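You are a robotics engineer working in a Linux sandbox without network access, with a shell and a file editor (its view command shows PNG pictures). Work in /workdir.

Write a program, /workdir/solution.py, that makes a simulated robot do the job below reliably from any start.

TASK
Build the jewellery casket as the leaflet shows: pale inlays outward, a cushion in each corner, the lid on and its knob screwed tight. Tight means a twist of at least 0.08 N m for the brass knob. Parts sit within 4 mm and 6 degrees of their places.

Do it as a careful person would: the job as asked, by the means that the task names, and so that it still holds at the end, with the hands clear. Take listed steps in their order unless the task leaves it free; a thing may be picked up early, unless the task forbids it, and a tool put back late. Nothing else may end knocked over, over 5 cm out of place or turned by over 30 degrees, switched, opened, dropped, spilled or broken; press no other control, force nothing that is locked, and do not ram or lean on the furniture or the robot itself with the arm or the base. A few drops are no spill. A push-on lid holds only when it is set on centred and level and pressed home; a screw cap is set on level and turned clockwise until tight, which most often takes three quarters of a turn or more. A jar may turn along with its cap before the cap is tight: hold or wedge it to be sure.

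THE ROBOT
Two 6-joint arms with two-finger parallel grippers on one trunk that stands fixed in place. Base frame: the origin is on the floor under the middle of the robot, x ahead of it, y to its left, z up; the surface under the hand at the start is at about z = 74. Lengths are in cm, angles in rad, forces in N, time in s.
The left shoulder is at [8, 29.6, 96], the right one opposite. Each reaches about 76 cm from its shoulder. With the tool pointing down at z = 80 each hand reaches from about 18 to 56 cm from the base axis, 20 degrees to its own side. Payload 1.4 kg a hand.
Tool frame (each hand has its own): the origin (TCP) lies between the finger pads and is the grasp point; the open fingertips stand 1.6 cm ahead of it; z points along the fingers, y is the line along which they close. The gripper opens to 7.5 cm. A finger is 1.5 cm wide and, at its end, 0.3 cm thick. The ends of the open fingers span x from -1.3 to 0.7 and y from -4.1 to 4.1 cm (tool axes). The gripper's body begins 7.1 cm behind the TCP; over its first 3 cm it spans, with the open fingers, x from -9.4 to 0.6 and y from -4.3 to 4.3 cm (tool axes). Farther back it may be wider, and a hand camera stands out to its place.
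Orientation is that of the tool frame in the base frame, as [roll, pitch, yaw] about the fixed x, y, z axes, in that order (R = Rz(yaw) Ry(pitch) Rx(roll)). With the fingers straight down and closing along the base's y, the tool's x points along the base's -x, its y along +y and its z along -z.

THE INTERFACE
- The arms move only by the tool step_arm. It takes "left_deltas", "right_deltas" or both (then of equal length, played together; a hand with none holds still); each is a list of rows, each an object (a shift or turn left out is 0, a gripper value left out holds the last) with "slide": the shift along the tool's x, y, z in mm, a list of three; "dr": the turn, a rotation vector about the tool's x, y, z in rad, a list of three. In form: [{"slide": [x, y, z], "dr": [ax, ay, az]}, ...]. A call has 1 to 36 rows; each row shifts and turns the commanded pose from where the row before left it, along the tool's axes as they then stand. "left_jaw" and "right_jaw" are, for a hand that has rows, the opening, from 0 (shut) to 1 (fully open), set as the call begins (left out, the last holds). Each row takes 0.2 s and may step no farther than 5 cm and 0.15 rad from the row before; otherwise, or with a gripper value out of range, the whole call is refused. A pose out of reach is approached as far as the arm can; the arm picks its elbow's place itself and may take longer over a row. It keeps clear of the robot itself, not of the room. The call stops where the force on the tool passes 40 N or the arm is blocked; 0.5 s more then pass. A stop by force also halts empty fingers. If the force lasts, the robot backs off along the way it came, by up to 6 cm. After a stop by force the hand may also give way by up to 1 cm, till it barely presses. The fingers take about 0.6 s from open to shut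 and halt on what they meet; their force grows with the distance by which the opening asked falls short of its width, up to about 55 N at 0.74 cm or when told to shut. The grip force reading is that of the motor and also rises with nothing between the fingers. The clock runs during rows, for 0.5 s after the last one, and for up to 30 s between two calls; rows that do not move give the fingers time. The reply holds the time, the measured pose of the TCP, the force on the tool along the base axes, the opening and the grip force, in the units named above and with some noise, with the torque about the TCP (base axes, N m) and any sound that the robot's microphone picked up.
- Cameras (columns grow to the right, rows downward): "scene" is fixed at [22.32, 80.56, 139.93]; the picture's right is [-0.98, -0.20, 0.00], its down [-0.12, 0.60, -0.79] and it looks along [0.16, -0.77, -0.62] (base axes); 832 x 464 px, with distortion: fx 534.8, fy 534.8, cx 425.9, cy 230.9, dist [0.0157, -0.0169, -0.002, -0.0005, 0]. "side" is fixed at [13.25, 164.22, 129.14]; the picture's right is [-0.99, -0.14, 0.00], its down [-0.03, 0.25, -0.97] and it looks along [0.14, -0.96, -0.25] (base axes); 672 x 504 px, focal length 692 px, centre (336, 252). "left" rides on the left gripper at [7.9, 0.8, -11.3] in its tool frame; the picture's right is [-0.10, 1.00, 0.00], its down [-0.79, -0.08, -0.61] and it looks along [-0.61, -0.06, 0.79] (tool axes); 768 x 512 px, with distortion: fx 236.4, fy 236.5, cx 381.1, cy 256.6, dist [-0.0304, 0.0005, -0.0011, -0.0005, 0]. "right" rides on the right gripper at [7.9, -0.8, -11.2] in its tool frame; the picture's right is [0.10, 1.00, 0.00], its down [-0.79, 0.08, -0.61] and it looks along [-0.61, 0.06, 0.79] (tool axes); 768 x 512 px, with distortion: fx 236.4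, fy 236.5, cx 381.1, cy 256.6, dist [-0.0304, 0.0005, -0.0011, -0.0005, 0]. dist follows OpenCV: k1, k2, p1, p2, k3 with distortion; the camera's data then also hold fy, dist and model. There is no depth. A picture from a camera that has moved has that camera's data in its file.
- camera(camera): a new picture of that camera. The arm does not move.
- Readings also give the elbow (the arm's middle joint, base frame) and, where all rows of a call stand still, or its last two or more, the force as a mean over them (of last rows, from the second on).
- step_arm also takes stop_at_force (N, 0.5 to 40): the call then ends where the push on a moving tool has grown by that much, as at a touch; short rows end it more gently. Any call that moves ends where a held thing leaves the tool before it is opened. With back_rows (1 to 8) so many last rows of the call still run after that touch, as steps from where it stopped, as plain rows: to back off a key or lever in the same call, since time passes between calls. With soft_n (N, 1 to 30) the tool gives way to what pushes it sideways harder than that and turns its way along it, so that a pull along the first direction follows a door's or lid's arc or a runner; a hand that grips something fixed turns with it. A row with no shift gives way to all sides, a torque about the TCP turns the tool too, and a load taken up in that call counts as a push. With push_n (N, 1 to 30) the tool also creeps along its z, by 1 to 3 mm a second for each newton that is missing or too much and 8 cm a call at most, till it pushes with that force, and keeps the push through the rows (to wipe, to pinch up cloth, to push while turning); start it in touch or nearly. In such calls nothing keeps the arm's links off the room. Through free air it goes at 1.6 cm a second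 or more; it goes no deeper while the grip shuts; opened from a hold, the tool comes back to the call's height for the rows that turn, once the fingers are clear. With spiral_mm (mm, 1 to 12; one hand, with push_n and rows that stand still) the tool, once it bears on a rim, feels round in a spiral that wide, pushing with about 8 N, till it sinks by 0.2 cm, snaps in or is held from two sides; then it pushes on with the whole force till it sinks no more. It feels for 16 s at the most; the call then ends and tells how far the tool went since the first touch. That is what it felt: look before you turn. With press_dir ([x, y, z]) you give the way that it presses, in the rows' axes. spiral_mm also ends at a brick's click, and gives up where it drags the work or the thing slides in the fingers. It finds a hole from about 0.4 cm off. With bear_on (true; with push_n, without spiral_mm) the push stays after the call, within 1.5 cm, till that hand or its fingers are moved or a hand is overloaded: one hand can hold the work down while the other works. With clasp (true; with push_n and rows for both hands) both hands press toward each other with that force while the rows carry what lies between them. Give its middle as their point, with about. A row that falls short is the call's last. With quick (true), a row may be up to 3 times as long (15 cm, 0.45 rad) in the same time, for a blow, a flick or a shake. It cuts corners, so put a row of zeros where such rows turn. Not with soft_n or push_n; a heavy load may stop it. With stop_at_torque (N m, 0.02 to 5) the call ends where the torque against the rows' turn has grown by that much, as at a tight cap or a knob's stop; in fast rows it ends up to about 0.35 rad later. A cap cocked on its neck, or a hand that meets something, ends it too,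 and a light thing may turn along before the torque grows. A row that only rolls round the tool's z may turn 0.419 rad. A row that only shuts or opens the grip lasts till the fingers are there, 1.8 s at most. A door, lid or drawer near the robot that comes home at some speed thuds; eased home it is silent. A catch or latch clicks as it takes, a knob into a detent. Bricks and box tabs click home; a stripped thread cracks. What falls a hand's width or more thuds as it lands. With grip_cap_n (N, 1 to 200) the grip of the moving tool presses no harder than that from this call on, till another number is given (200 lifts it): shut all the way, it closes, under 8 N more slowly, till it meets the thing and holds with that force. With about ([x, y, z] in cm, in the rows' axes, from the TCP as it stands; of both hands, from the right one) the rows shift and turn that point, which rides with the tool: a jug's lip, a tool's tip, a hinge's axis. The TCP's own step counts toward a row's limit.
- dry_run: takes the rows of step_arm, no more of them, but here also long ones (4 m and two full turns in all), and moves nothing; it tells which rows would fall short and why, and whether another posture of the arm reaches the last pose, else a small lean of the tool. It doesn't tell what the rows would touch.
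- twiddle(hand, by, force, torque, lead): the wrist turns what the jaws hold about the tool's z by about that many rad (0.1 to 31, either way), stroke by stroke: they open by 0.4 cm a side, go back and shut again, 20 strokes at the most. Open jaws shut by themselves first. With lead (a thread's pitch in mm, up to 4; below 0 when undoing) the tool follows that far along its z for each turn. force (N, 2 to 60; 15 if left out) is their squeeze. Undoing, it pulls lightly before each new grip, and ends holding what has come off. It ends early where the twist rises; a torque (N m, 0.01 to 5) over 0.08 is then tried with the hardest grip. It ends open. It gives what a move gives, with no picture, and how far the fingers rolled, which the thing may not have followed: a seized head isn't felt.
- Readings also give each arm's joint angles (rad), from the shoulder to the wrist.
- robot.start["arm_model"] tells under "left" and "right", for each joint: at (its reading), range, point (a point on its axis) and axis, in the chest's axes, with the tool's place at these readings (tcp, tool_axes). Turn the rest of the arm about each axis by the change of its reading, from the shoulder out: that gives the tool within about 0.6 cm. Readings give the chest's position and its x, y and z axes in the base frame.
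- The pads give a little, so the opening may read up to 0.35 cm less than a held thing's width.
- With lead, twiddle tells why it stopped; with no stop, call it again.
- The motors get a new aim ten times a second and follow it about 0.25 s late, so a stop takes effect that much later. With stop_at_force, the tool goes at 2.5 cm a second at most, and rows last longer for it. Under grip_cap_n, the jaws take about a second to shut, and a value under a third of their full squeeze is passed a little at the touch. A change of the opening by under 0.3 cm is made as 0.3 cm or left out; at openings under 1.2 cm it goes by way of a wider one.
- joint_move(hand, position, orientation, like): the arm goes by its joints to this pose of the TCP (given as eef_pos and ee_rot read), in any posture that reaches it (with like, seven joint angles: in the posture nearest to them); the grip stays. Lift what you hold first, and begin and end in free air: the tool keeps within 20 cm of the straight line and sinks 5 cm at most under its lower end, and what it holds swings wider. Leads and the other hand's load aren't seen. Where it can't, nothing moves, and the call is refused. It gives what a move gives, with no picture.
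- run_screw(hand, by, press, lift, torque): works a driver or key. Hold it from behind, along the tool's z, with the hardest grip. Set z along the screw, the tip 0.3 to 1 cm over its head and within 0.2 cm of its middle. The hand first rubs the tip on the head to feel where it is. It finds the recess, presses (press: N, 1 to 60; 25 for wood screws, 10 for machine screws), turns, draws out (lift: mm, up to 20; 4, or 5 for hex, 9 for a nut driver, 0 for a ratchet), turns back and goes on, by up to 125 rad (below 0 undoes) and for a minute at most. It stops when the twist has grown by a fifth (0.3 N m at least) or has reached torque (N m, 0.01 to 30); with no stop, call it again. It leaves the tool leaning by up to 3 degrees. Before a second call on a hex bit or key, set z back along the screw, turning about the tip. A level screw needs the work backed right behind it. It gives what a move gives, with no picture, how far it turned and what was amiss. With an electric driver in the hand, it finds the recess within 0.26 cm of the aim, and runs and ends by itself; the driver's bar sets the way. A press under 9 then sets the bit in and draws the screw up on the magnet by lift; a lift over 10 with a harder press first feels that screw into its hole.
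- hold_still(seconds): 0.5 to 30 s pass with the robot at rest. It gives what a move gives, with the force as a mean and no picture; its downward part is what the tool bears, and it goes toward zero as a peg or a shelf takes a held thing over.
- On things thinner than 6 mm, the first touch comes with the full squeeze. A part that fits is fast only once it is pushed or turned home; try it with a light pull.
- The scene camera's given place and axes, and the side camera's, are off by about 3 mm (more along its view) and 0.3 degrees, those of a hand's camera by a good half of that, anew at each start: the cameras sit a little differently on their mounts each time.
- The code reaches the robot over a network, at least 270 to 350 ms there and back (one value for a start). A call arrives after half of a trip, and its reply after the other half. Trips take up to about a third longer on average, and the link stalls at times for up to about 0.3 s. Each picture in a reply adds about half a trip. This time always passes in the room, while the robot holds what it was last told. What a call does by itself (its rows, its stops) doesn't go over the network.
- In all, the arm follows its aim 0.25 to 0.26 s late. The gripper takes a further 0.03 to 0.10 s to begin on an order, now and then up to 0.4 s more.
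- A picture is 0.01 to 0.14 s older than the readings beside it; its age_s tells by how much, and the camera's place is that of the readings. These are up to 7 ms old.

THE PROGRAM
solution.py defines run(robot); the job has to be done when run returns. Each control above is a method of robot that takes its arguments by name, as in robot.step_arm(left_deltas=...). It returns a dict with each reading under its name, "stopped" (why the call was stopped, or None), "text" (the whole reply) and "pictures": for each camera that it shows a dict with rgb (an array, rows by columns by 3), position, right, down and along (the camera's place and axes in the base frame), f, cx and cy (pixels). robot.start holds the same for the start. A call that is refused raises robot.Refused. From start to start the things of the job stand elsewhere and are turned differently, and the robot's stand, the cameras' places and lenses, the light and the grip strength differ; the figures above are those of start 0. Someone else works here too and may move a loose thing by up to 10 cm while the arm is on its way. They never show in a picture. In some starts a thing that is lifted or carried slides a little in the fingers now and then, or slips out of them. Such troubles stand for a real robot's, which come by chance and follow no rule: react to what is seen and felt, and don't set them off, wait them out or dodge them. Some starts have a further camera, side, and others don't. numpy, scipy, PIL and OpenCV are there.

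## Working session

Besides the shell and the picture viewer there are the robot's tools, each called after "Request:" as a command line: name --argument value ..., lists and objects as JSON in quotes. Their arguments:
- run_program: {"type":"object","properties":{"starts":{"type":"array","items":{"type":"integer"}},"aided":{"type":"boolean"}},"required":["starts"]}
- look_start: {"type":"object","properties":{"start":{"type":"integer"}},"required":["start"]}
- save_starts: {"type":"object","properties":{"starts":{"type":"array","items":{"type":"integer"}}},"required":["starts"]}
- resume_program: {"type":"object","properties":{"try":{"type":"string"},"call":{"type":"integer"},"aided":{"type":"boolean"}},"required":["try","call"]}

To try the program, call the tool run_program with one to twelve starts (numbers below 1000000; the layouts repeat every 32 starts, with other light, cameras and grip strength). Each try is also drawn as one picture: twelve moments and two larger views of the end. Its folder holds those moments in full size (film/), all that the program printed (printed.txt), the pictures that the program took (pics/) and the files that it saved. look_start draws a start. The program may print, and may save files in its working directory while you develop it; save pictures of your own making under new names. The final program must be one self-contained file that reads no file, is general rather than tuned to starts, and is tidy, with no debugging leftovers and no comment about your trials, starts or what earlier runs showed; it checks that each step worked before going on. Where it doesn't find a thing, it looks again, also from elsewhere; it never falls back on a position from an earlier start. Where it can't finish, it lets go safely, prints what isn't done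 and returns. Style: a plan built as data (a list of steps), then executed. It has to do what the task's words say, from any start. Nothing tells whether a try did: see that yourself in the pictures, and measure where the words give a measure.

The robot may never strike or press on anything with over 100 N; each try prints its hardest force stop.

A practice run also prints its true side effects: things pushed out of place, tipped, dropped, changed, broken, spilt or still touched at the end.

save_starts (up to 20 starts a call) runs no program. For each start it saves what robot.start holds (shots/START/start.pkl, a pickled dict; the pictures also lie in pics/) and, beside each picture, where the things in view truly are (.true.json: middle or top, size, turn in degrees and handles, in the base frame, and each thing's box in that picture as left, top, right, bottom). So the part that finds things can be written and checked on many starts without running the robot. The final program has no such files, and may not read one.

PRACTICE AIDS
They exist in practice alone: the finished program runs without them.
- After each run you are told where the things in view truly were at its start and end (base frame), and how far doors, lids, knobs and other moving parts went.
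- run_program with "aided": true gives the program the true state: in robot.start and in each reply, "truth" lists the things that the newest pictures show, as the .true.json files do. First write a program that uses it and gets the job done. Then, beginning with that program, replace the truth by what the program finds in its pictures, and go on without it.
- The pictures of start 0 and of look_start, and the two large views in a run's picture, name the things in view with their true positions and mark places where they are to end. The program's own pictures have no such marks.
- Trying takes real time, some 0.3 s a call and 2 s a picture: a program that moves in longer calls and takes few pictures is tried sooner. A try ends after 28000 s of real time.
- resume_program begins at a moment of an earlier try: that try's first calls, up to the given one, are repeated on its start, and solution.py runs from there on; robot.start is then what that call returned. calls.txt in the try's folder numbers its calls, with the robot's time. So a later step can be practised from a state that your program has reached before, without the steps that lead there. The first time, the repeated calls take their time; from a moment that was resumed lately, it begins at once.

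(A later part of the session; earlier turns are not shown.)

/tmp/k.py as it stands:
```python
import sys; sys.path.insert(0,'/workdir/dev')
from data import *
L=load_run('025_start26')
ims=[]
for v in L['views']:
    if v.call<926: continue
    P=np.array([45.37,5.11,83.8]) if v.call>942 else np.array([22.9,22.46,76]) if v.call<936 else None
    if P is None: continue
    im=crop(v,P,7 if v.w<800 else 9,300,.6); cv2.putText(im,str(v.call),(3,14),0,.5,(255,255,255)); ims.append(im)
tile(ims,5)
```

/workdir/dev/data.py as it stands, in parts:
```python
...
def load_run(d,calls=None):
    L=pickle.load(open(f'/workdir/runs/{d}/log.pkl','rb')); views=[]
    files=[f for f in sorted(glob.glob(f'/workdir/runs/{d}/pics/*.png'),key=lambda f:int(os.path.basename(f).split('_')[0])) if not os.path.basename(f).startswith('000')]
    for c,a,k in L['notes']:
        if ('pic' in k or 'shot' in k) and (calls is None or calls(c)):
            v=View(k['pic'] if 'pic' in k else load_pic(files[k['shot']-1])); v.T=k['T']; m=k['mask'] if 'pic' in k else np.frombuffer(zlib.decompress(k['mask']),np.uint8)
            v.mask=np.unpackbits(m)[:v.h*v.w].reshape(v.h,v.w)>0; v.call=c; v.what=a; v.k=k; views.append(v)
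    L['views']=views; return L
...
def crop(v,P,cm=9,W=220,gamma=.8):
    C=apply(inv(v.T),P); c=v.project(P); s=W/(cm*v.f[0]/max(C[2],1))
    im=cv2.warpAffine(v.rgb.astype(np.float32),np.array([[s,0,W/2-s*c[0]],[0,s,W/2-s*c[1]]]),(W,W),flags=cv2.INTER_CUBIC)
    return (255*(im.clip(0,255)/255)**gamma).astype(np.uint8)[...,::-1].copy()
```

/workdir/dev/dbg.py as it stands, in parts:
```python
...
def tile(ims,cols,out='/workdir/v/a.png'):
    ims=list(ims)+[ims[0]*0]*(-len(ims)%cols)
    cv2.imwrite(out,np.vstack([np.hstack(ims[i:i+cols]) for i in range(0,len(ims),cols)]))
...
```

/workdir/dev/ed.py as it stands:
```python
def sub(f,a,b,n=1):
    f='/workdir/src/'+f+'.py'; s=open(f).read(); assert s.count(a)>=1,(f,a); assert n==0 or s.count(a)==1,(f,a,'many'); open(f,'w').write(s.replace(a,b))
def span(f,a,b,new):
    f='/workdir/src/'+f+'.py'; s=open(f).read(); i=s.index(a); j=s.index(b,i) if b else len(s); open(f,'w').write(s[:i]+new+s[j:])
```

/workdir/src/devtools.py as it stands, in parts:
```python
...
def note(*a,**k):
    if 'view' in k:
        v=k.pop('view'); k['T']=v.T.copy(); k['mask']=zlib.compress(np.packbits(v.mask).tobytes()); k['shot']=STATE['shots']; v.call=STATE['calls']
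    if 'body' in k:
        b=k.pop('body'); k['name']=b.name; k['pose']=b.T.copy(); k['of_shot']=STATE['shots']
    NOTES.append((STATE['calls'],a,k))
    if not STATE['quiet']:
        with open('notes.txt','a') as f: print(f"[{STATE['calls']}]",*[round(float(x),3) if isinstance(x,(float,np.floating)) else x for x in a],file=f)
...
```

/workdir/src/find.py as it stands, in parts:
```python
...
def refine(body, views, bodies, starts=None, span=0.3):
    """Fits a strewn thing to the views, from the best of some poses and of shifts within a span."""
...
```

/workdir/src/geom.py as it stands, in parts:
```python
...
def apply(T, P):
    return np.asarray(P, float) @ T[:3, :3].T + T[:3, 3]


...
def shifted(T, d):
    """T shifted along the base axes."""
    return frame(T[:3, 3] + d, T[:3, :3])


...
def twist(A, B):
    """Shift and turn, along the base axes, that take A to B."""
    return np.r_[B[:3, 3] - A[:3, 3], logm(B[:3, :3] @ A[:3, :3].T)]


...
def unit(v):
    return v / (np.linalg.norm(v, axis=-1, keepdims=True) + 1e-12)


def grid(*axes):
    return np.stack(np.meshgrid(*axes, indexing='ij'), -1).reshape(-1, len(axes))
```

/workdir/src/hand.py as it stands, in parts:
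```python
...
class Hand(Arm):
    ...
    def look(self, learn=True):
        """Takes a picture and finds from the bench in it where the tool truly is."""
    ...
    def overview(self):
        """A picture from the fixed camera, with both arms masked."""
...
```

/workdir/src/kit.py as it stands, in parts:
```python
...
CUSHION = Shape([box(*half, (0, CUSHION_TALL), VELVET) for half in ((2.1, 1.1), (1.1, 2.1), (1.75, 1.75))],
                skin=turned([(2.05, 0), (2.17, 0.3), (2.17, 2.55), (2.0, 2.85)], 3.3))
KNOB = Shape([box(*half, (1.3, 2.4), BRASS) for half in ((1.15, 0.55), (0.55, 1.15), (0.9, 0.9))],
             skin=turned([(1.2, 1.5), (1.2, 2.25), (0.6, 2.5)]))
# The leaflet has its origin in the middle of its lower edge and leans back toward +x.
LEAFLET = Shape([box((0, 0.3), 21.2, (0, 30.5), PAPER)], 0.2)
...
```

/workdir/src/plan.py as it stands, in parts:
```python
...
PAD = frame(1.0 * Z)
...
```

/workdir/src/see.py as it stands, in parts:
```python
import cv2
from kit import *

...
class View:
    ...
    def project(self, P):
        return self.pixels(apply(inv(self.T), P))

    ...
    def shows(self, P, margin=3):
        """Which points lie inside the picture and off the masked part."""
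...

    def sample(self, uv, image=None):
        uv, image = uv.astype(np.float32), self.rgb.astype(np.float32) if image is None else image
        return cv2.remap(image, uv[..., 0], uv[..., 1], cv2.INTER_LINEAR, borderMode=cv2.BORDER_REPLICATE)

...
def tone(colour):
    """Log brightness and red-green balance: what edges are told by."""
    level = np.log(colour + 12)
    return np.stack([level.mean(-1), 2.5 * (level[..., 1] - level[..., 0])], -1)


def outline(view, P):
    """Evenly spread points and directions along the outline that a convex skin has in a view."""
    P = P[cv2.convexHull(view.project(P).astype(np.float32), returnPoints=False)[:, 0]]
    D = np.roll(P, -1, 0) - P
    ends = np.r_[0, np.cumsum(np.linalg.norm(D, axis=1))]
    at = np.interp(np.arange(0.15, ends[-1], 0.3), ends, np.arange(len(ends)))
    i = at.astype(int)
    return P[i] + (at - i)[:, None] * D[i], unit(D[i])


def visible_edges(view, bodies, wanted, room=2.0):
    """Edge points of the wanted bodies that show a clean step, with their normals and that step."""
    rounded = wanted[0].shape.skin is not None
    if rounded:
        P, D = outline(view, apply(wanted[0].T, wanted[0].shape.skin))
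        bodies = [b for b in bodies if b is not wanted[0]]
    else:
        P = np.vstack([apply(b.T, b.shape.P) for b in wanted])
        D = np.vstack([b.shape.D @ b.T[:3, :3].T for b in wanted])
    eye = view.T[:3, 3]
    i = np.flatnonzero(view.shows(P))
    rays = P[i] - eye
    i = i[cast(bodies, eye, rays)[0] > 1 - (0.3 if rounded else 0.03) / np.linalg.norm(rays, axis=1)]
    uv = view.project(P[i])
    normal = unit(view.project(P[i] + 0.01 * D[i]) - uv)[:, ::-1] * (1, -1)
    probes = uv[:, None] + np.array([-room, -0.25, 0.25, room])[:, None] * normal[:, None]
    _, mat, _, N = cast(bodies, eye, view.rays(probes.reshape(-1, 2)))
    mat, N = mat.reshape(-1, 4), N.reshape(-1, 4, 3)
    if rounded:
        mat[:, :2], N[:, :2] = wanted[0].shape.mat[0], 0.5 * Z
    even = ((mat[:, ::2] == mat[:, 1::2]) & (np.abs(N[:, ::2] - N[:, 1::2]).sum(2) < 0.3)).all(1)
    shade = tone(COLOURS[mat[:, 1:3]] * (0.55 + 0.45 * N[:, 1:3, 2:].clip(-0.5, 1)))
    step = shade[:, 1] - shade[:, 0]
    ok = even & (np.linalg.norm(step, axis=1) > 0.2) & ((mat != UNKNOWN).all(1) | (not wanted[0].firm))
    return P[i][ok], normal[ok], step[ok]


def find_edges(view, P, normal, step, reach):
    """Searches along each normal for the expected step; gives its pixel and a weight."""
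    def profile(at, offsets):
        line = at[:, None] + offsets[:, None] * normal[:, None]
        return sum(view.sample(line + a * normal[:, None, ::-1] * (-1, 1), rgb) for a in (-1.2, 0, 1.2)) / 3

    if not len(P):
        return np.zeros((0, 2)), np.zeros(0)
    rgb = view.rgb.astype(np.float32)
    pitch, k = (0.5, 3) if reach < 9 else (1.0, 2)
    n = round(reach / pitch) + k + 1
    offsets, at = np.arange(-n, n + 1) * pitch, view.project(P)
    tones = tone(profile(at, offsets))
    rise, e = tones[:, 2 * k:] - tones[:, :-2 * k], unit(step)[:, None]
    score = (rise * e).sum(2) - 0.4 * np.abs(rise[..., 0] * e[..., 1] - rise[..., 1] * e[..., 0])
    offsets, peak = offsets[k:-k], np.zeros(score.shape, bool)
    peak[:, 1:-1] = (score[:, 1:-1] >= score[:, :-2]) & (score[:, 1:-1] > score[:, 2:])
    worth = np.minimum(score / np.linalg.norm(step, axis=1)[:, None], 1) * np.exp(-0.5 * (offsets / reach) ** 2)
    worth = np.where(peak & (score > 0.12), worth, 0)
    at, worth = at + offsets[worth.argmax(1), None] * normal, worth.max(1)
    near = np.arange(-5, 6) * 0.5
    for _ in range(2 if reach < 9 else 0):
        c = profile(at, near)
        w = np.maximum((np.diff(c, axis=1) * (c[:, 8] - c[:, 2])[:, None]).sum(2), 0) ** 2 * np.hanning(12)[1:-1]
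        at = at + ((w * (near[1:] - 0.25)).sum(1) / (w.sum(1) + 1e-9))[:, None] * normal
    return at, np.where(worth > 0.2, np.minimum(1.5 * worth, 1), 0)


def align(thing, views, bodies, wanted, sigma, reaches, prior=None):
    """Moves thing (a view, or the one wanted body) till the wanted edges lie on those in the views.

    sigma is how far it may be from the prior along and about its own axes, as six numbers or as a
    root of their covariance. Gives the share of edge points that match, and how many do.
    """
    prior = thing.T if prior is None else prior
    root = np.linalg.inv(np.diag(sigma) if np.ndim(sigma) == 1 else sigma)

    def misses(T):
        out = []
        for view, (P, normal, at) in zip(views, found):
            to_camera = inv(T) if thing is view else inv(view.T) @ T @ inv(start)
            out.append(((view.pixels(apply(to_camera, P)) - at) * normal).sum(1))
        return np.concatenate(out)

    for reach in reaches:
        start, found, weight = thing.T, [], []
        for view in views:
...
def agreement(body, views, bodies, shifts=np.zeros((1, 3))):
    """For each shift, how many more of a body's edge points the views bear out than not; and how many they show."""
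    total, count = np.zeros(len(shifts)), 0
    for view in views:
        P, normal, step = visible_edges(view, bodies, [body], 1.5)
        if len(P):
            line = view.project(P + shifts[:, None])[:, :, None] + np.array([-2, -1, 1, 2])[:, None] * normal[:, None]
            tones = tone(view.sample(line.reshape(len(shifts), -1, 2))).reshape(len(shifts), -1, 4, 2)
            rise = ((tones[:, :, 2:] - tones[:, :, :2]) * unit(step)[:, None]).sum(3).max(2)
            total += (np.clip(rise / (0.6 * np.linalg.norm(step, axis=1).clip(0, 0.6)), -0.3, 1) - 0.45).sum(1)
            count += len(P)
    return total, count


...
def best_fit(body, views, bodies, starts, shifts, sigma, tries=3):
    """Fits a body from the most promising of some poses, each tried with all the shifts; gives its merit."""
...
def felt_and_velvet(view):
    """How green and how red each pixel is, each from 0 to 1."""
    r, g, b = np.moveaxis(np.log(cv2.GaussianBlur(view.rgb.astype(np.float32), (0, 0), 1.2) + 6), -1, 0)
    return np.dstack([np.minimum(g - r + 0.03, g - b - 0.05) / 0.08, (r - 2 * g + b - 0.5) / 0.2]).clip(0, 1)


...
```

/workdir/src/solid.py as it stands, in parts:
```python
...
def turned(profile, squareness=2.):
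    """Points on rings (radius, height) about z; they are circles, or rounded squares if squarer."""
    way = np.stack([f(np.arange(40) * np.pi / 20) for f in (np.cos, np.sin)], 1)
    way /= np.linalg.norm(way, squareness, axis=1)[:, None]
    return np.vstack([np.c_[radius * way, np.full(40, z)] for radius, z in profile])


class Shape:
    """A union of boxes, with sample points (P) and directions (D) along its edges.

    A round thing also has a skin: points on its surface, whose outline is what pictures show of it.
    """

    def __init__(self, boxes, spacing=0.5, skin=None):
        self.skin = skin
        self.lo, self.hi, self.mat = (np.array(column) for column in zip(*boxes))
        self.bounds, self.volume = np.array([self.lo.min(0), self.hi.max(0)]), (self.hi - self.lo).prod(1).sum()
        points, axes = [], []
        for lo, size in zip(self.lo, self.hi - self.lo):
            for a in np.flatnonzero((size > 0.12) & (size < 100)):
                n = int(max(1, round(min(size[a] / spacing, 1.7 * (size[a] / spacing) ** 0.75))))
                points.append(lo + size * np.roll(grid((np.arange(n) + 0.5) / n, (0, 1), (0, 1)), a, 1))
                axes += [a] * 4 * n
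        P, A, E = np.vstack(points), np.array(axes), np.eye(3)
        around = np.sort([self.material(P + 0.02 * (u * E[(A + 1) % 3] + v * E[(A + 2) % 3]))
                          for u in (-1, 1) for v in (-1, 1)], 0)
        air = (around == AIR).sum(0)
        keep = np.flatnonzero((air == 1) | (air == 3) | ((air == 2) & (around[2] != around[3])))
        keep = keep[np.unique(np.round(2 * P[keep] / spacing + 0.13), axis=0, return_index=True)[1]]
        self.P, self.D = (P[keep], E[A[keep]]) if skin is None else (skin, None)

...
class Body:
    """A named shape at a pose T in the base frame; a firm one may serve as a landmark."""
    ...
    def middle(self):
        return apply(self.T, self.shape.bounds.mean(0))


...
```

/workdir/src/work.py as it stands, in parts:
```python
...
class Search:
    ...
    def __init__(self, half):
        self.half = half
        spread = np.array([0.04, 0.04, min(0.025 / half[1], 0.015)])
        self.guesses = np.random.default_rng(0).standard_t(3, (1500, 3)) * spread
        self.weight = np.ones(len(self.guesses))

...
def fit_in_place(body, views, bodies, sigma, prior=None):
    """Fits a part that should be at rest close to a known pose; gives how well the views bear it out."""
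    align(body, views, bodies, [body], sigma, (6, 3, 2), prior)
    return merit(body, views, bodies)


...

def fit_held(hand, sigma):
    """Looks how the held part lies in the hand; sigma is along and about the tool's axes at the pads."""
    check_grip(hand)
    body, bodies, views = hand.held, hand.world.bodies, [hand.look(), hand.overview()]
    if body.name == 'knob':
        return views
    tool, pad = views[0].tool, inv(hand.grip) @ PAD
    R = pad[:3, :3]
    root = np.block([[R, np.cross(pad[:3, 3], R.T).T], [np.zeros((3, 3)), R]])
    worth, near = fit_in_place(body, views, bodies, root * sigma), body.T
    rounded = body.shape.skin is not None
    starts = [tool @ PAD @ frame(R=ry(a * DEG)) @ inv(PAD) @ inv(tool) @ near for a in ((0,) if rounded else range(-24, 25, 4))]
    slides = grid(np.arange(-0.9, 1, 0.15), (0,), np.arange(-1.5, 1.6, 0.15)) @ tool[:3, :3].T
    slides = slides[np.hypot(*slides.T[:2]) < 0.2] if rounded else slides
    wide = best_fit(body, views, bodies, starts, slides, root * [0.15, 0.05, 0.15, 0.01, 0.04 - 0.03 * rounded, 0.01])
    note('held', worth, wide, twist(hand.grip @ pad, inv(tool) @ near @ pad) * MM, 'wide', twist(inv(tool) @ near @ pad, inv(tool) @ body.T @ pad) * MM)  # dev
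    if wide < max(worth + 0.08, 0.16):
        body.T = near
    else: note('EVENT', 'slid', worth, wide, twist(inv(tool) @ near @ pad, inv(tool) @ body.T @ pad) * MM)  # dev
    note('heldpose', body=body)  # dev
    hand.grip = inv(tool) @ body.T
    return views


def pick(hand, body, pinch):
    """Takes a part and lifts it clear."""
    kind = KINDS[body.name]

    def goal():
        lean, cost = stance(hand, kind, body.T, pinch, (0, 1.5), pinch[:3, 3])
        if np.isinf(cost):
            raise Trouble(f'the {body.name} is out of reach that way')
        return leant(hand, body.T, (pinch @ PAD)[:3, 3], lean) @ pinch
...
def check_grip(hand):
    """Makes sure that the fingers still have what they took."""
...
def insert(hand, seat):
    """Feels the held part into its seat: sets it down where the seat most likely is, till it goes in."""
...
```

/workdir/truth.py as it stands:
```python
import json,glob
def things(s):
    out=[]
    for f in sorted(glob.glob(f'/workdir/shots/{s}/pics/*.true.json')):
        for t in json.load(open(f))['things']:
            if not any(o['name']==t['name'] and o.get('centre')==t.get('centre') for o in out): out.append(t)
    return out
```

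View /workdir/v/a.png

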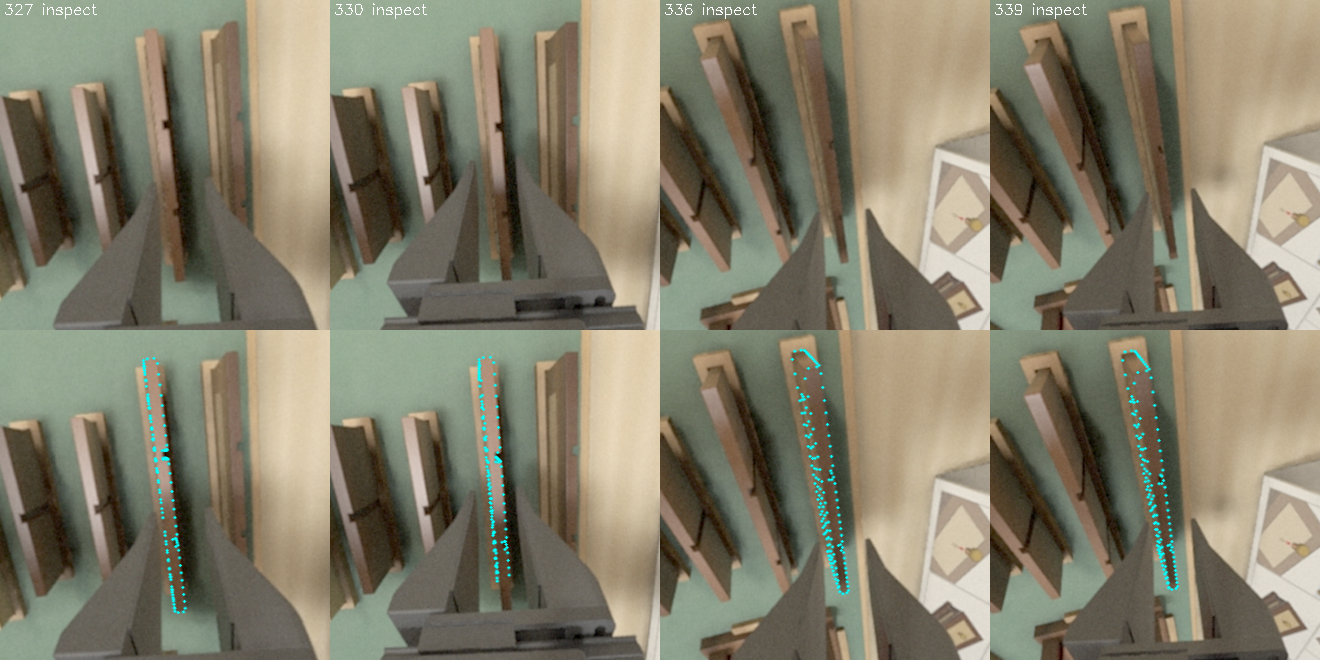

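```bash
cd /workdir/dev; python3 - <<'E'
s=open('data.py').read()
s=s.replace(" if not os.path.basename(f).startswith('000')]","]\n    first=os.path.basename(files[0]).split('_')[0]; files=[f for f in files if os.path.basename(f).split('_')[0]!=first]")
open('data.py','w').write(s)
E
python3 /tmp/k.py; head -5 ../runs/025_start26/calls.txt; tail -3 ../runs/025_start26/calls.txt
```

```text
1 0.9 s dry_run
2 5.3 s step_arm
3 5.7 s dry_run
4 10.1 s step_arm
5 10.5 s camera
962 1380.0 s twiddle
963 1380.3 s camera
964 1381.0 s camera
```

View /workdir/v/a.png

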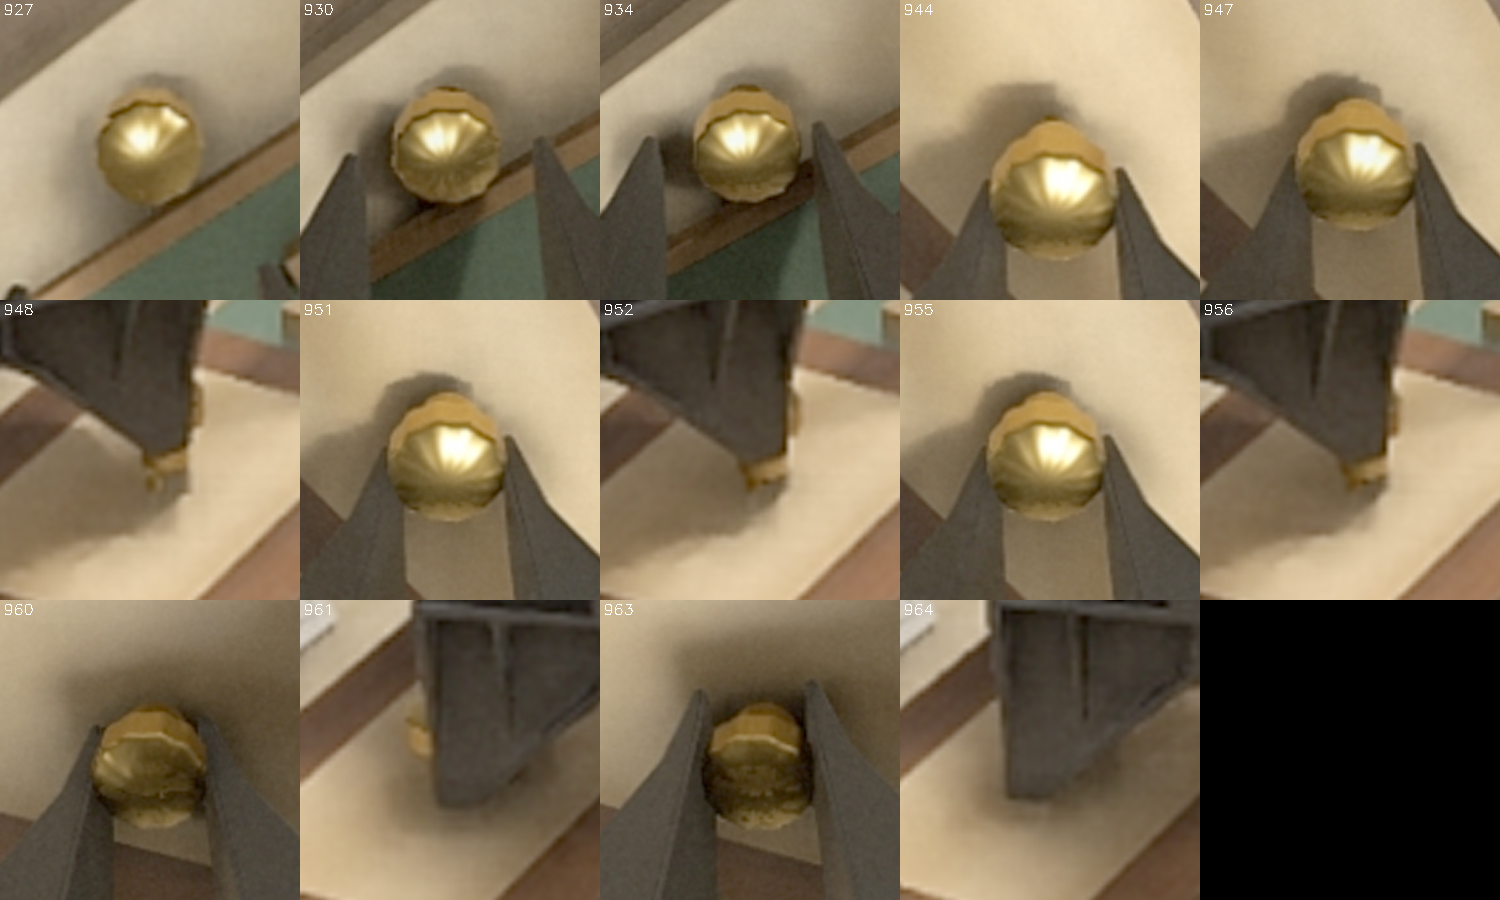

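```bash
cd /workdir/dev
cat > /tmp/k.py <<'E'
import sys; sys.path.insert(0,'/workdir/dev')
from data import *
ims=[];ys=[]
for run,calls in (('025_start26',(927,930,947,948)),('023_start1024',(37,40,58)),('023_start1048',(37,40,58))):
    L=load_run(run,lambda c:c in calls)
    for v in L['views']:
        P=[k['pose'] for c,a,k in L['notes'] if 'pose' in k and c>=v.call][0][:3,3]+1.6*Z
        im=crop(v,P,7 if v.w<800 else 9,300,.6); cv2.putText(im,str(v.call),(3,14),0,.5,(255,255,255)); ims.append(im)
        l=np.log(v.rgb+6.); y=l[...,1]-l[...,2]; v.rgb=np.dstack([(y*200).clip(0,255)]*3); ys.append(crop(v,P,7 if v.w<800 else 9,300,1))
tile(ims[:5]+ys[:5]+ims[5:]+ys[5:],5)
E
python3 /tmp/k.py
```

```text
(no output)
```

View /workdir/v/a.png

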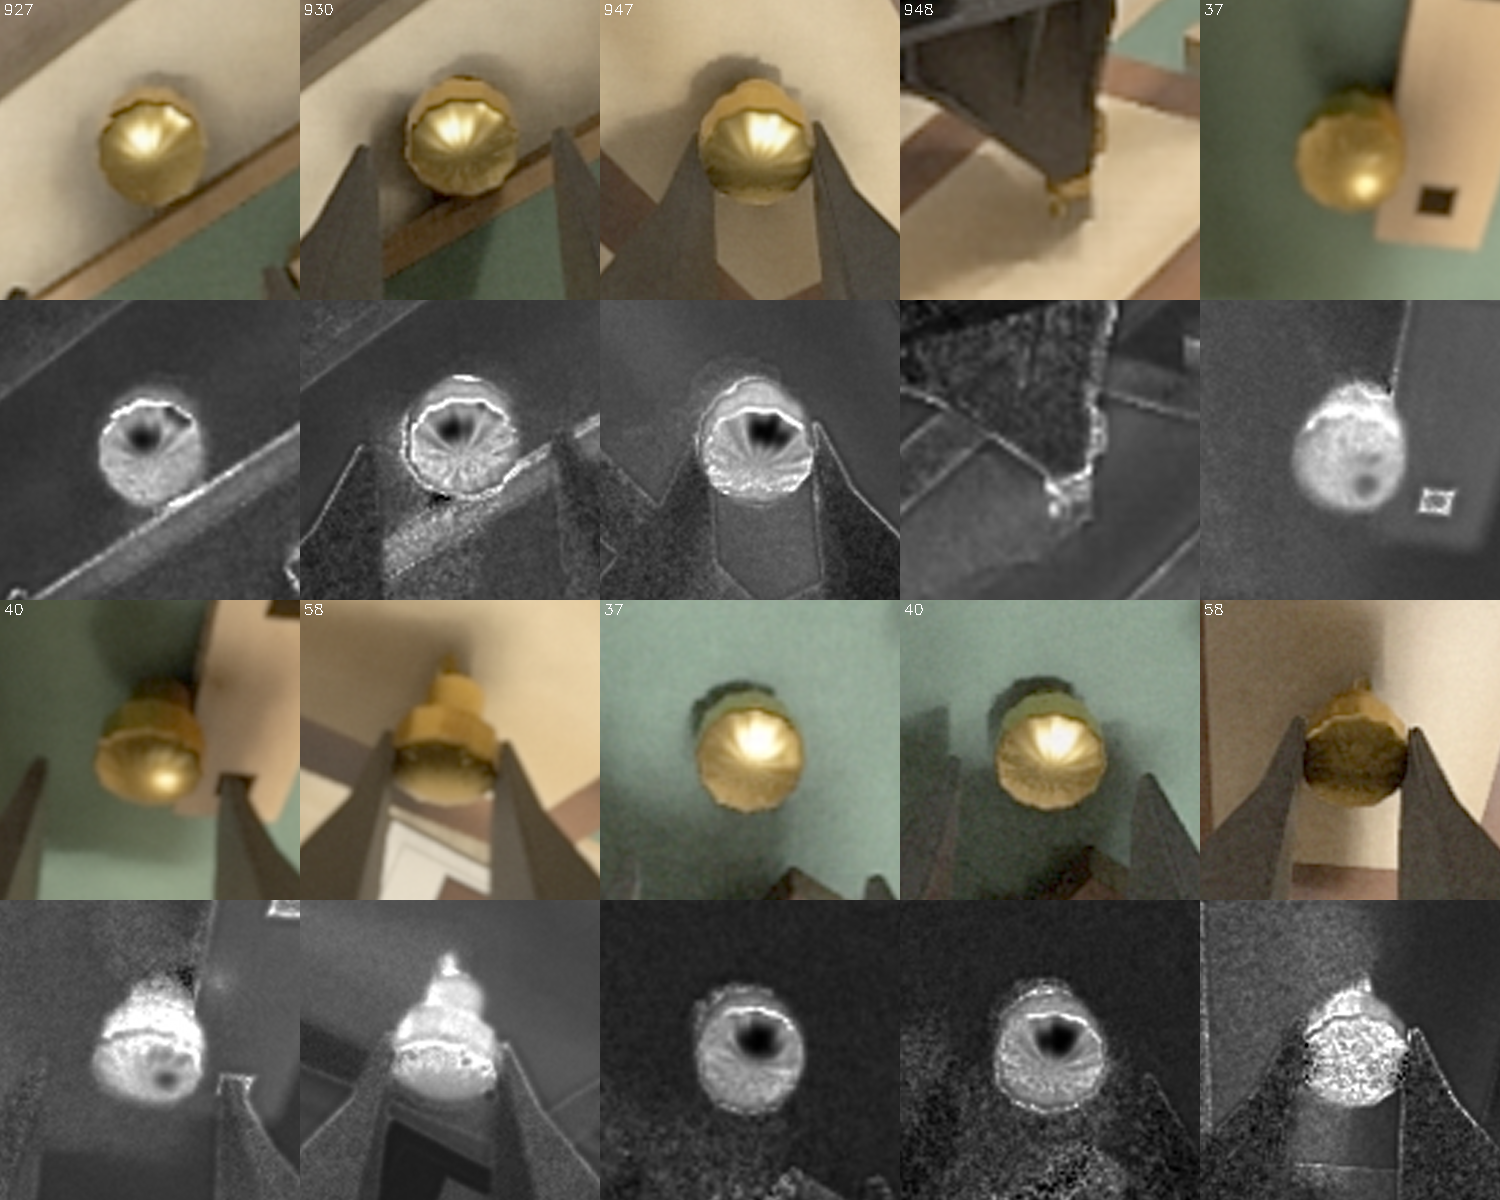

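```bash
cd /workdir/dev; cat > /tmp/kc.py <<'E'
import sys; sys.path.insert(0,'/workdir/dev')
from data import *
from scipy.optimize import minimize
sets=[]
for run,lo,hi in (('023_start1024',0,45),('023_start1048',0,45),('025_start26',925,935),('022_start1024',0,43),('022_start1048',0,45)):
    L=load_run(run,lambda c:lo<=c<=hi); T=[k['pose'] for c,a,k in L['notes'] if a[0]=='inspect'][0]
    vs=[]
    for v in L['views']:
        P=T[:3,3]+1.5*Z
        if v.w<800 and v.shows(P[None],25)[0] and np.linalg.norm(v.T[:3,3]-P)<38:
            l=np.log(cv2.GaussianBlur(v.rgb.astype(np.float32),(0,0),.8)+8); v.y=(l[...,1]-l[...,2]).astype(np.float32); vs.append(v)
    print(run,T[:3,3],[(v.call,round(np.linalg.norm(v.T[:3,3]-T[:3,3])),round(np.arcsin(unit(v.T[:3,3]-T[:3,3]-1.5*Z)[2])/DEG)) for v in vs]); sets.append((T,vs))
def skins(g):
    r,zl,zt,zd,rn=g
    return [turned([(r,zl),(r,zt),(.7*r,zt+.55*(zd-zt)),(.3*r,zt+.92*(zd-zt))]),turned([(rn,0),(rn,zl)])]
def rim(v,Ps):
    hs=[cv2.convexHull(v.project(P).astype(np.float32)) for P in Ps]; out=[]
    for k,h in enumerate(hs):
        p=h[:,0]; d=np.roll(p,-1,0)-p; e=np.r_[0,np.cumsum(np.linalg.norm(d,axis=1))]; at=np.interp(np.arange(0,e[-1],1.),e,np.arange(len(e))); i=at.astype(int)
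        q=p[i]+(at-i)[:,None]*d[i]; n=unit(d[i])[:,::-1]*(1,-1); n*=np.sign(((q-q.mean(0))*n).sum(1))[:,None]
        ok=np.array([cv2.pointPolygonTest(hs[1-k],tuple(map(float,x)),True)<-.3 for x in q])
        out.append((q[ok],n[ok]))
    q,n=np.vstack([o[0] for o in out]),np.vstack([o[1] for o in out]); u=np.round(q).astype(int); ok=~v.mask[u[:,1],u[:,0]]
    return q[ok],n[ok]
def score(v,T,g):
    q,n=rim(v,[apply(T,P) for P in skins(g)])
    y=v.sample(q[:,None]+np.array([-2,-1,1,2])[:,None]*n[:,None],v.y)
    return np.clip((y[:,0]+y[:,1]-y[:,2]-y[:,3])/2,-.3,.45).mean()*np.sqrt(len(q))/10
g=np.array([1.2,1.3,2.27,2.55,.6]); xs=[np.zeros(2) for _ in sets]
def tot(i,x,g): return sum(score(v,shifted(sets[i][0],np.r_[x,0]),g) for v in sets[i][1])
for it in range(3):
    for i in range(len(sets)):
        G=xs[i]+grid(*[np.arange(-3,4)*(.08 if it==0 else .025)]*2); xs[i]=max(G,key=lambda x:tot(i,x,g))
    for j in range(5):
        opts=g[j]+np.arange(-5,6)*.04; sc=[sum(tot(i,xs[i],np.r_[g[:j],o,g[j+1:]]) for i in range(len(sets))) for o in opts]; g[j]=opts[np.argmax(sc)]
    print(g,np.array(xs).ravel()*10)
ims=[]
for (T,vs),x in zip(sets,xs):
    T=shifted(T,np.r_[x,0])
    print([ (v.call,(10*max(grid(*[np.arange(-4,5)*.04]*2),key=lambda d:score(v,shifted(T,np.r_[d,0]),g))).round(1).tolist()) for v in vs])
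    for v in vs[-3:]:
        P=T[:3,3]+1.5*Z; im=crop(v,P,5,300,.6); s=300/(5*v.f[0]/apply(inv(v.T),P)[2])
        for p in rim(v,[apply(T,P) for P in skins(g)])[0][::2]: cv2.circle(im,tuple(np.round(((p-v.project(P))*s+150)*16).astype(int)),14,(255,255,0),-1,cv2.LINE_AA,4)
        ims.append(im)
tile(ims,5)
E
time python3 /tmp/kc.py
```

```text
023_start1024 [31.57  17.658 75.115] [(14, 32, 62), (17, 32, 52), (22, 39, 60), (25, 38, 49), (28, 31, 67), (31, 28, 81), (37, 21, 55), (40, 17, 43), (44, 16, 39)]
023_start1048 [30.405 -3.052 75.11 ] [(8, 37, 67), (11, 35, 54), (14, 32, 62), (28, 34, 56), (37, 23, 68), (40, 18, 62), (44, 16, 58)]
025_start26 [22.984 22.329 74.028] [(927, 23, 69), (930, 18, 61), (934, 16, 58)]
022_start1024 [31.54  17.506 75.114] [(14, 32, 62), (17, 32, 52), (22, 39, 60), (25, 38, 49), (28, 31, 67), (31, 28, 81), (35, 23, 67), (38, 18, 61), (41, 16, 58)]
022_start1048 [30.407 -3.032 75.114] [(8, 37, 67), (11, 35, 54), (14, 32, 63), (28, 34, 56), (37, 23, 68), (40, 18, 61), (44, 16, 58)]
[1.2  1.42 2.23 2.75 0.68] [-0.8 -0.8 -0.8 -0.8 -2.4  1.6  0.   0.8 -0.8 -0.8]
[1.2  1.34 2.23 2.87 0.68] [-0.8  -0.55 -0.8  -0.55 -1.9   1.35 -0.25  1.3  -0.8  -0.8 ]
[1.2  1.34 2.19 2.95 0.72] [-0.8  -0.55 -0.8  -0.55 -1.65  1.1  -0.25  1.05 -0.8  -0.8 ]
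[(14, [0.8, 0.0]), (17, [-0.4, 0.0]), (22, [0.4, 0.0]), (25, [-0.4, -0.8]), (28, [0.4, 0.8]), (31, [0.4, 0.4]), (37, [0.4, 0.8]), (40, [0.0, 0.4]), (44, [0.0, 0.0])]
[(8, [0.4, 0.4]), (11, [0.0, -0.4]), (14, [0.8, 0.0]), (28, [0.4, 0.8]), (37, [1.6, 1.2]), (40, [-0.4, -0.4]), (44, [0.0, 0.0])]
[(927, [0.8, 0.0]), (930, [0.0, 0.0]), (934, [0.0, 0.0])]
[(14, [0.4, 0.0]), (17, [-0.4, 0.0]), (22, [0.0, -0.4]), (25, [-0.8, -0.4]), (28, [0.8, 0.8]), (31, [0.0, 0.0]), (35, [0.4, 0.0]), (38, [0.0, 0.0]), (41, [0.0, -0.4])]
[(8, [0.4, 0.4]), (11, [0.4, -0.4]), (14, [0.8, 0.0]), (28, [0.4, 0.8]), (37, [1.6, 1.2]), (40, [-0.4, -0.4]), (44, [0.0, 0.0])]
real	0m11.000s
user	0m10.947s
sys	0m0.151s
```

View /workdir/v/a.png

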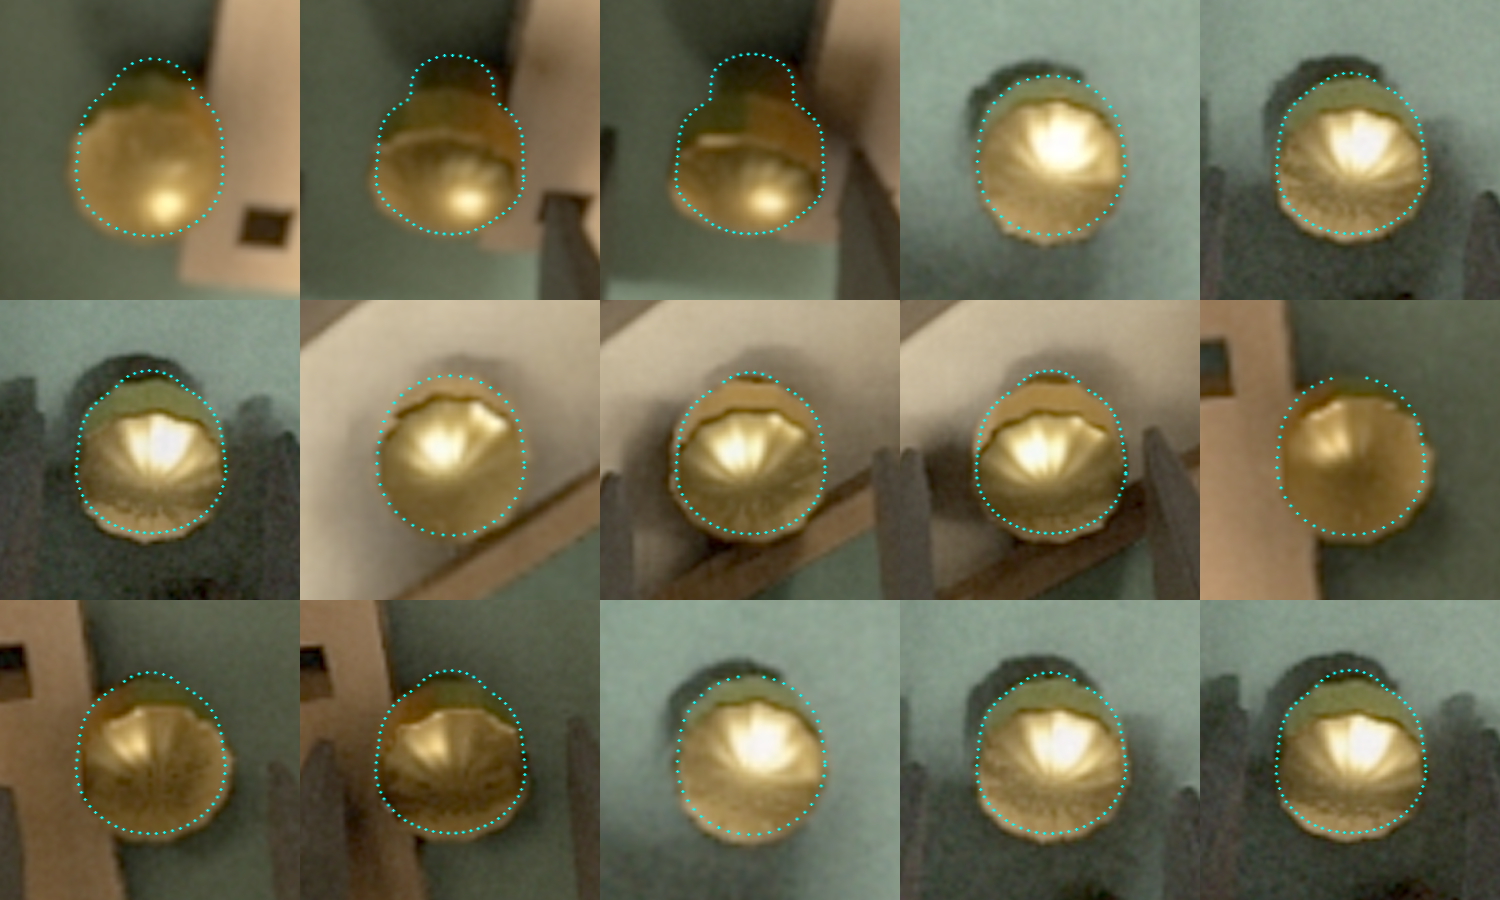

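```bash
cd /workdir/dev; cp -r ../src /workdir/v/src_bak_0800; python3 - <<'E'
from ed import *
sub('solid','''    A round thing also has a skin: points on its surface, whose outline is what pictures show of it.
''','''    A round thing also has skins: points on its convex pieces, whose outline is what pictures show of it.
''')
sub('solid','''    def __init__(self, boxes, spacing=0.5, skin=None):
        self.skin = skin
''','''    def __init__(self, boxes, spacing=0.5, skins=()):
        self.skins = skins
''')
sub('solid',"(P[keep], E[A[keep]]) if skin is None else (skin, None)","(np.vstack(skins), None) if skins else (P[keep], E[A[keep]])")
sub('kit',"skin=turned([(2.05, 0), (2.17, 0.3), (2.17, 2.55), (2.0, 2.85)], 3.3))","skins=[turned([(2.05, 0), (2.17, 0.3), (2.17, 2.55), (2.0, 2.85)], 3.3)])")
span('kit',"KNOB = Shape(","# The leaflet has",'''KNOB = Shape([box(*half, (1.3, 2.5), BRASS) for half in ((1.15, 0.55), (0.55, 1.15), (0.9, 0.9))]
             + [box(0.55, 0.55, (0, 1.3), BRASS)],
             skins=[turned([(1.22, 1.32), (1.22, 2.24), (0.85, 2.6), (0.36, 2.85)]), turned([(0.7, 0), (0.7, 1.32)])])
''')
sub('see','''    def sample(self, uv, image=None):
        uv, image = uv.astype(np.float32), self.rgb.astype(np.float32) if image is None else image
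''','''    @cached_property
    def colours(self):
        return self.rgb.astype(np.float32)

    @cached_property
    def yellowness(self):
        """A grey picture in which brass is light, whatever it mirrors."""
        level = cv2.GaussianBlur(self.colours, (0, 0), 0.8) + 8
        return np.dstack([50 * (level[..., 1] / level[..., 2]).clip(0.5, 3) - 12] * 3)

    def image_for(self, body):
        return self.yellowness if body.shape is KNOB else self.colours

    def sample(self, uv, image=None):
        uv, image = uv.astype(np.float32), self.colours if image is None else image
''')
sub('see',"import cv2\n","from functools import cached_property\nimport cv2\n")
span('see',"def outline(","def visible_edges",'''def outline(view, skins):
    """Evenly spread points and directions along the outline that convex skins have in a view."""
    points, directions = [], []
    hulls = [P[cv2.convexHull(view.project(P).astype(np.float32), returnPoints=False)[:, 0]] for P in skins]
    for P in hulls:
        D = np.roll(P, -1, 0) - P
        ends = np.r_[0, np.cumsum(np.linalg.norm(D, axis=1))]
        at = np.interp(np.arange(0.1, ends[-1], 0.3 / len(skins)), ends, np.arange(len(ends)))
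        i = at.astype(int)
        rim = P[i] + (at - i)[:, None] * D[i]
        others = [view.project(other).astype(np.float32) for other in hulls if other is not P]
        free = [all(cv2.pointPolygonTest(other, uv, False) < 0 for other in others) for uv in view.project(rim).tolist()]
        points.append(rim[free])
        directions.append(unit(D[i])[free])
    return np.vstack(points), np.vstack(directions)


''')
sub('see','''    rounded = wanted[0].shape.skin is not None
    if rounded:
        P, D = outline(view, apply(wanted[0].T, wanted[0].shape.skin))
''','''    rounded = bool(wanted[0].shape.skins)
    if rounded:
        P, D = outline(view, [apply(wanted[0].T, skin) for skin in wanted[0].shape.skins])
''')
sub('see','''    probes = uv[:, None] + np.array([-room''','''    if wanted[0].shape is KNOB:
        return P[i], normal, np.tile((-0.4, 0.), (len(i), 1))
    probes = uv[:, None] + np.array([-room''')
sub('see','def find_edges(view, P, normal, step, reach):','def find_edges(view, image, P, normal, step, reach):')
sub('see',"(-1, 1), rgb) for a","(-1, 1), image) for a")
sub('see',"    rgb = view.rgb.astype(np.float32)\n","")
sub('see',"find_edges(view, P, normal, step, reach)","find_edges(view, view.image_for(wanted[0]), P, normal, step, reach)")
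sub('see',"tones = tone(view.sample(line.reshape(len(shifts), -1, 2))).reshape(len(shifts), -1, 4, 2)","tones = tone(view.sample(line.reshape(len(shifts), -1, 2), view.image_for(body))).reshape(len(shifts), -1, 4, 2)")
sub('see',"cv2.GaussianBlur(view.rgb.astype(np.float32), (0, 0), 1.2)","cv2.GaussianBlur(view.colours, (0, 0), 1.2)")
span('work',"def fit_held(","def pick(",'''def fit_held(hand, sigma):
    """Looks how the held part lies in the hand; sigma is along and about the tool's axes at the pads."""
    check_grip(hand)
    body, bodies, views = hand.held, hand.world.bodies, [hand.look(), hand.overview()]
    tool, pad = views[0].tool, inv(hand.grip) @ PAD
    R, before = pad[:3, :3], body.T
    root = np.block([[R, np.cross(pad[:3, 3], R.T).T], [np.zeros((3, 3)), R]]) * sigma
    fit_in_place(body, views, bodies, root)
    near, (score, count) = body.T, agreement(body, views, bodies)
    slides = grid((-0.1, 0, 0.1), (0,), (0,)) @ tool[:3, :3].T
    slides = (slides[:, None] - np.arange(0.1, 1.3, 0.08)[:, None] * unit(Z - tool[2, 1] * tool[:3, 1])).reshape(-1, 3)
    best_fit(body, views, bodies, [before], slides, root)
    gain = agreement(body, views, bodies)[0][0] - score[0]
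    note('held', score[0], count, twist(hand.grip @ pad, inv(tool) @ near @ pad) * MM, 'gain', gain, twist(near, body.T)[:3] * 10)  # dev
    if gain < 2.5 + 0.03 * count:
        body.T = near
    else: note('EVENT', 'slid', score[0], count, gain, twist(near, body.T) * MM)  # dev
    note('heldpose', body=body)  # dev
    hand.grip = inv(tool) @ body.T
    return views


''')
E
grep -n "skin\b" ../src/*.py ../t*.py; cat > /tmp/kc2.py <<'E'
import sys; sys.path.insert(0,'/workdir/dev')
from data import *
from work import *
for run,lo,hi in (('023_start1024',30,45),('023_start1048',30,45),('025_start26',925,935),('022_start1024',30,43)):
    L=load_run(run,lambda c:lo<=c<=hi); T=[k['pose'] for c,a,k in L['notes'] if a[0]=='inspect'][0]
    for v in L['views']:
        b=Body('knob',KNOB,T)
        if v.shows(b.middle()[None])[0]:
            refine(b,[v],[b],span=.45); print(run,v.call,round(b.merit,2),agreement(b,[v],[b])[1],twist(T,b.T)*MM)
E
python3 /tmp/kc2.py
```

```text
../src/see.py:117:        P, D = outline(view, [apply(wanted[0].T, skin) for skin in wanted[0].shape.skins])
023_start1024 31 0.41 63 [-0.297 -0.234 -0.005  0.056  0.149  0.005]
023_start1024 37 0.42 67 [-0.159 -0.016 -0.011  0.092  0.126  0.005]
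023_start1024 40 0.4 76 [-1.554 -0.738 -0.062 -0.035 -0.016 -0.003]
023_start1024 44 0.37 72 [-1.55  -1.021 -0.054 -0.012  0.003  0.004]
023_start1048 37 0.41 63 [ 1.31   1.128 -0.022 -0.072 -0.035 -0.002]
023_start1048 40 0.35 64 [ 1.523  0.907 -0.001  0.188  0.1    0.007]
023_start1048 44 0.36 66 [-1.251 -0.919 -0.001 -0.111 -0.31  -0.002]
025_start26 927 0.33 63 [ 0.064  0.772 -0.014 -0.05   0.037  0.001]
025_start26 930 0.26 64 [ 1.362 -0.937 -0.032  0.005  0.072  0.001]
025_start26 934 0.33 63 [-1.171  1.043 -0.025 -0.106  0.105  0.003]
022_start1024 31 0.41 63 [ 0.291  1.369  0.006 -0.04  -0.098  0.005]
022_start1024 35 0.4 63 [ 0.974 -0.744  0.03  -0.023 -0.084 -0.014]
022_start1024 38 0.37 63 [ 0.082  1.542 -0.019 -0.145  0.013 -0.002]
022_start1024 41 0.39 64 [-0.065  1.233 -0.056 -0.08   0.086 -0.012]
```

```bash
cd /workdir/dev; python3 - <<'E'
from ed import *
sub('see','''def align(thing, views''','''def align_brass(knob, views, bodies, root, prior):
    """Shifts the knob till its outline best parts yellow from less yellow; root weighs its way from the prior."""
    for step in (0.1, 0.03):
        shifts = grid(*[np.arange(-4, 5) * step] * 3)
        total = -0.3 * ((apply(inv(prior), knob.T[:3, 3] + shifts) @ root[:, :3].T) ** 2).sum(1)
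        for view in views:
            P, normal, _ = visible_edges(view, bodies, [knob])
            if len(P):
                level = tones_across(view, knob, P, normal, shifts)[..., 0]
                total += (level @ (0.5, 0.5, -0.5, -0.5)).clip(-0.3, 0.45).sum(1)
        knob.T = shifted(knob.T, shifts[total.argmax()])


def align(thing, views''')
sub('see','''def align_brass(''','''def tones_across(view, body, P, normal, shifts):
    """For each shift of a body's edge points, the tones at two pixels on either side of each."""
    line = view.project(P + shifts[:, None])[:, :, None] + np.array([-2, -1, 1, 2])[:, None] * normal[:, None]
    return tone(view.sample(line.reshape(len(shifts), -1, 2), view.image_for(body))).reshape(len(shifts), -1, 4, 2)


def align_brass(''')
span('see',"            line = view.project(P + shifts[:, None])[:, :, None] + np.array([-2, -1, 1, 2])[:, None] * normal[:, None]\n            tones","            rise = ((tones","            tones = tones_across(view, body, P, normal, shifts)\n")
sub('see','''    root = np.linalg.inv(np.diag(sigma) if np.ndim(sigma) == 1 else sigma)
''','''    root = np.linalg.inv(np.diag(sigma) if np.ndim(sigma) == 1 else sigma)
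    if wanted[0].shape is KNOB:
        return align_brass(thing, views, bodies, root, prior)
''')
sub('see',"find_edges(view, view.image_for(wanted[0]), P, normal, step, reach)","find_edges(view, P, normal, step, reach)")
sub('see','def find_edges(view, image, P, normal, step, reach):','def find_edges(view, P, normal, step, reach):')
sub('see',"(-1, 1), image) for a","(-1, 1)) for a")
sub('see','''    def image_for(self, body):
        return self.yellowness if body.shape is KNOB else self.colours

''','')
sub('see','''    return tone(view.sample(line.reshape(len(shifts), -1, 2), view.image_for(body))).reshape''','''    image = view.yellowness if body.shape is KNOB else view.colours
    return tone(view.sample(line.reshape(len(shifts), -1, 2), image)).reshape''')
E
python3 /tmp/kc2.py
```

```text
023_start1024 31 0.41 63 [-0.3 -0.3  0.   0.   0.   0. ]
023_start1024 37 0.41 67 [-0.6 -0.3  0.   0.   0.   0. ]
023_start1024 40 0.41 76 [-0.8 -0.3  0.   0.   0.   0. ]
023_start1024 44 0.39 77 [-0.8 -0.3  0.   0.   0.   0. ]
023_start1048 37 0.41 63 [0.7 0.5 0.  0.  0.  0. ]
023_start1048 40 0.35 64 [1.5 0.9 0.  0.  0.  0. ]
023_start1048 44 0.35 65 [-1.1 -0.8  0.   0.   0.   0. ]
025_start26 927 0.32 63 [-0.1  0.8  0.   0.   0.   0. ]
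025_start26 930 0.27 64 [ 0.8 -0.3  0.   0.   0.   0. ]
025_start26 934 0.35 66 [-1.8  1.2  0.   0.   0.   0. ]
022_start1024 31 0.41 63 [0.  1.2 0.  0.  0.  0. ]
022_start1024 35 0.35 63 [0.3 0.5 0.  0.  0.  0. ]
022_start1024 38 0.36 63 [-0.3  1.2  0.   0.   0.   0. ]
022_start1024 41 0.38 64 [-0.3  0.8  0.   0.   0.   0. ]
```

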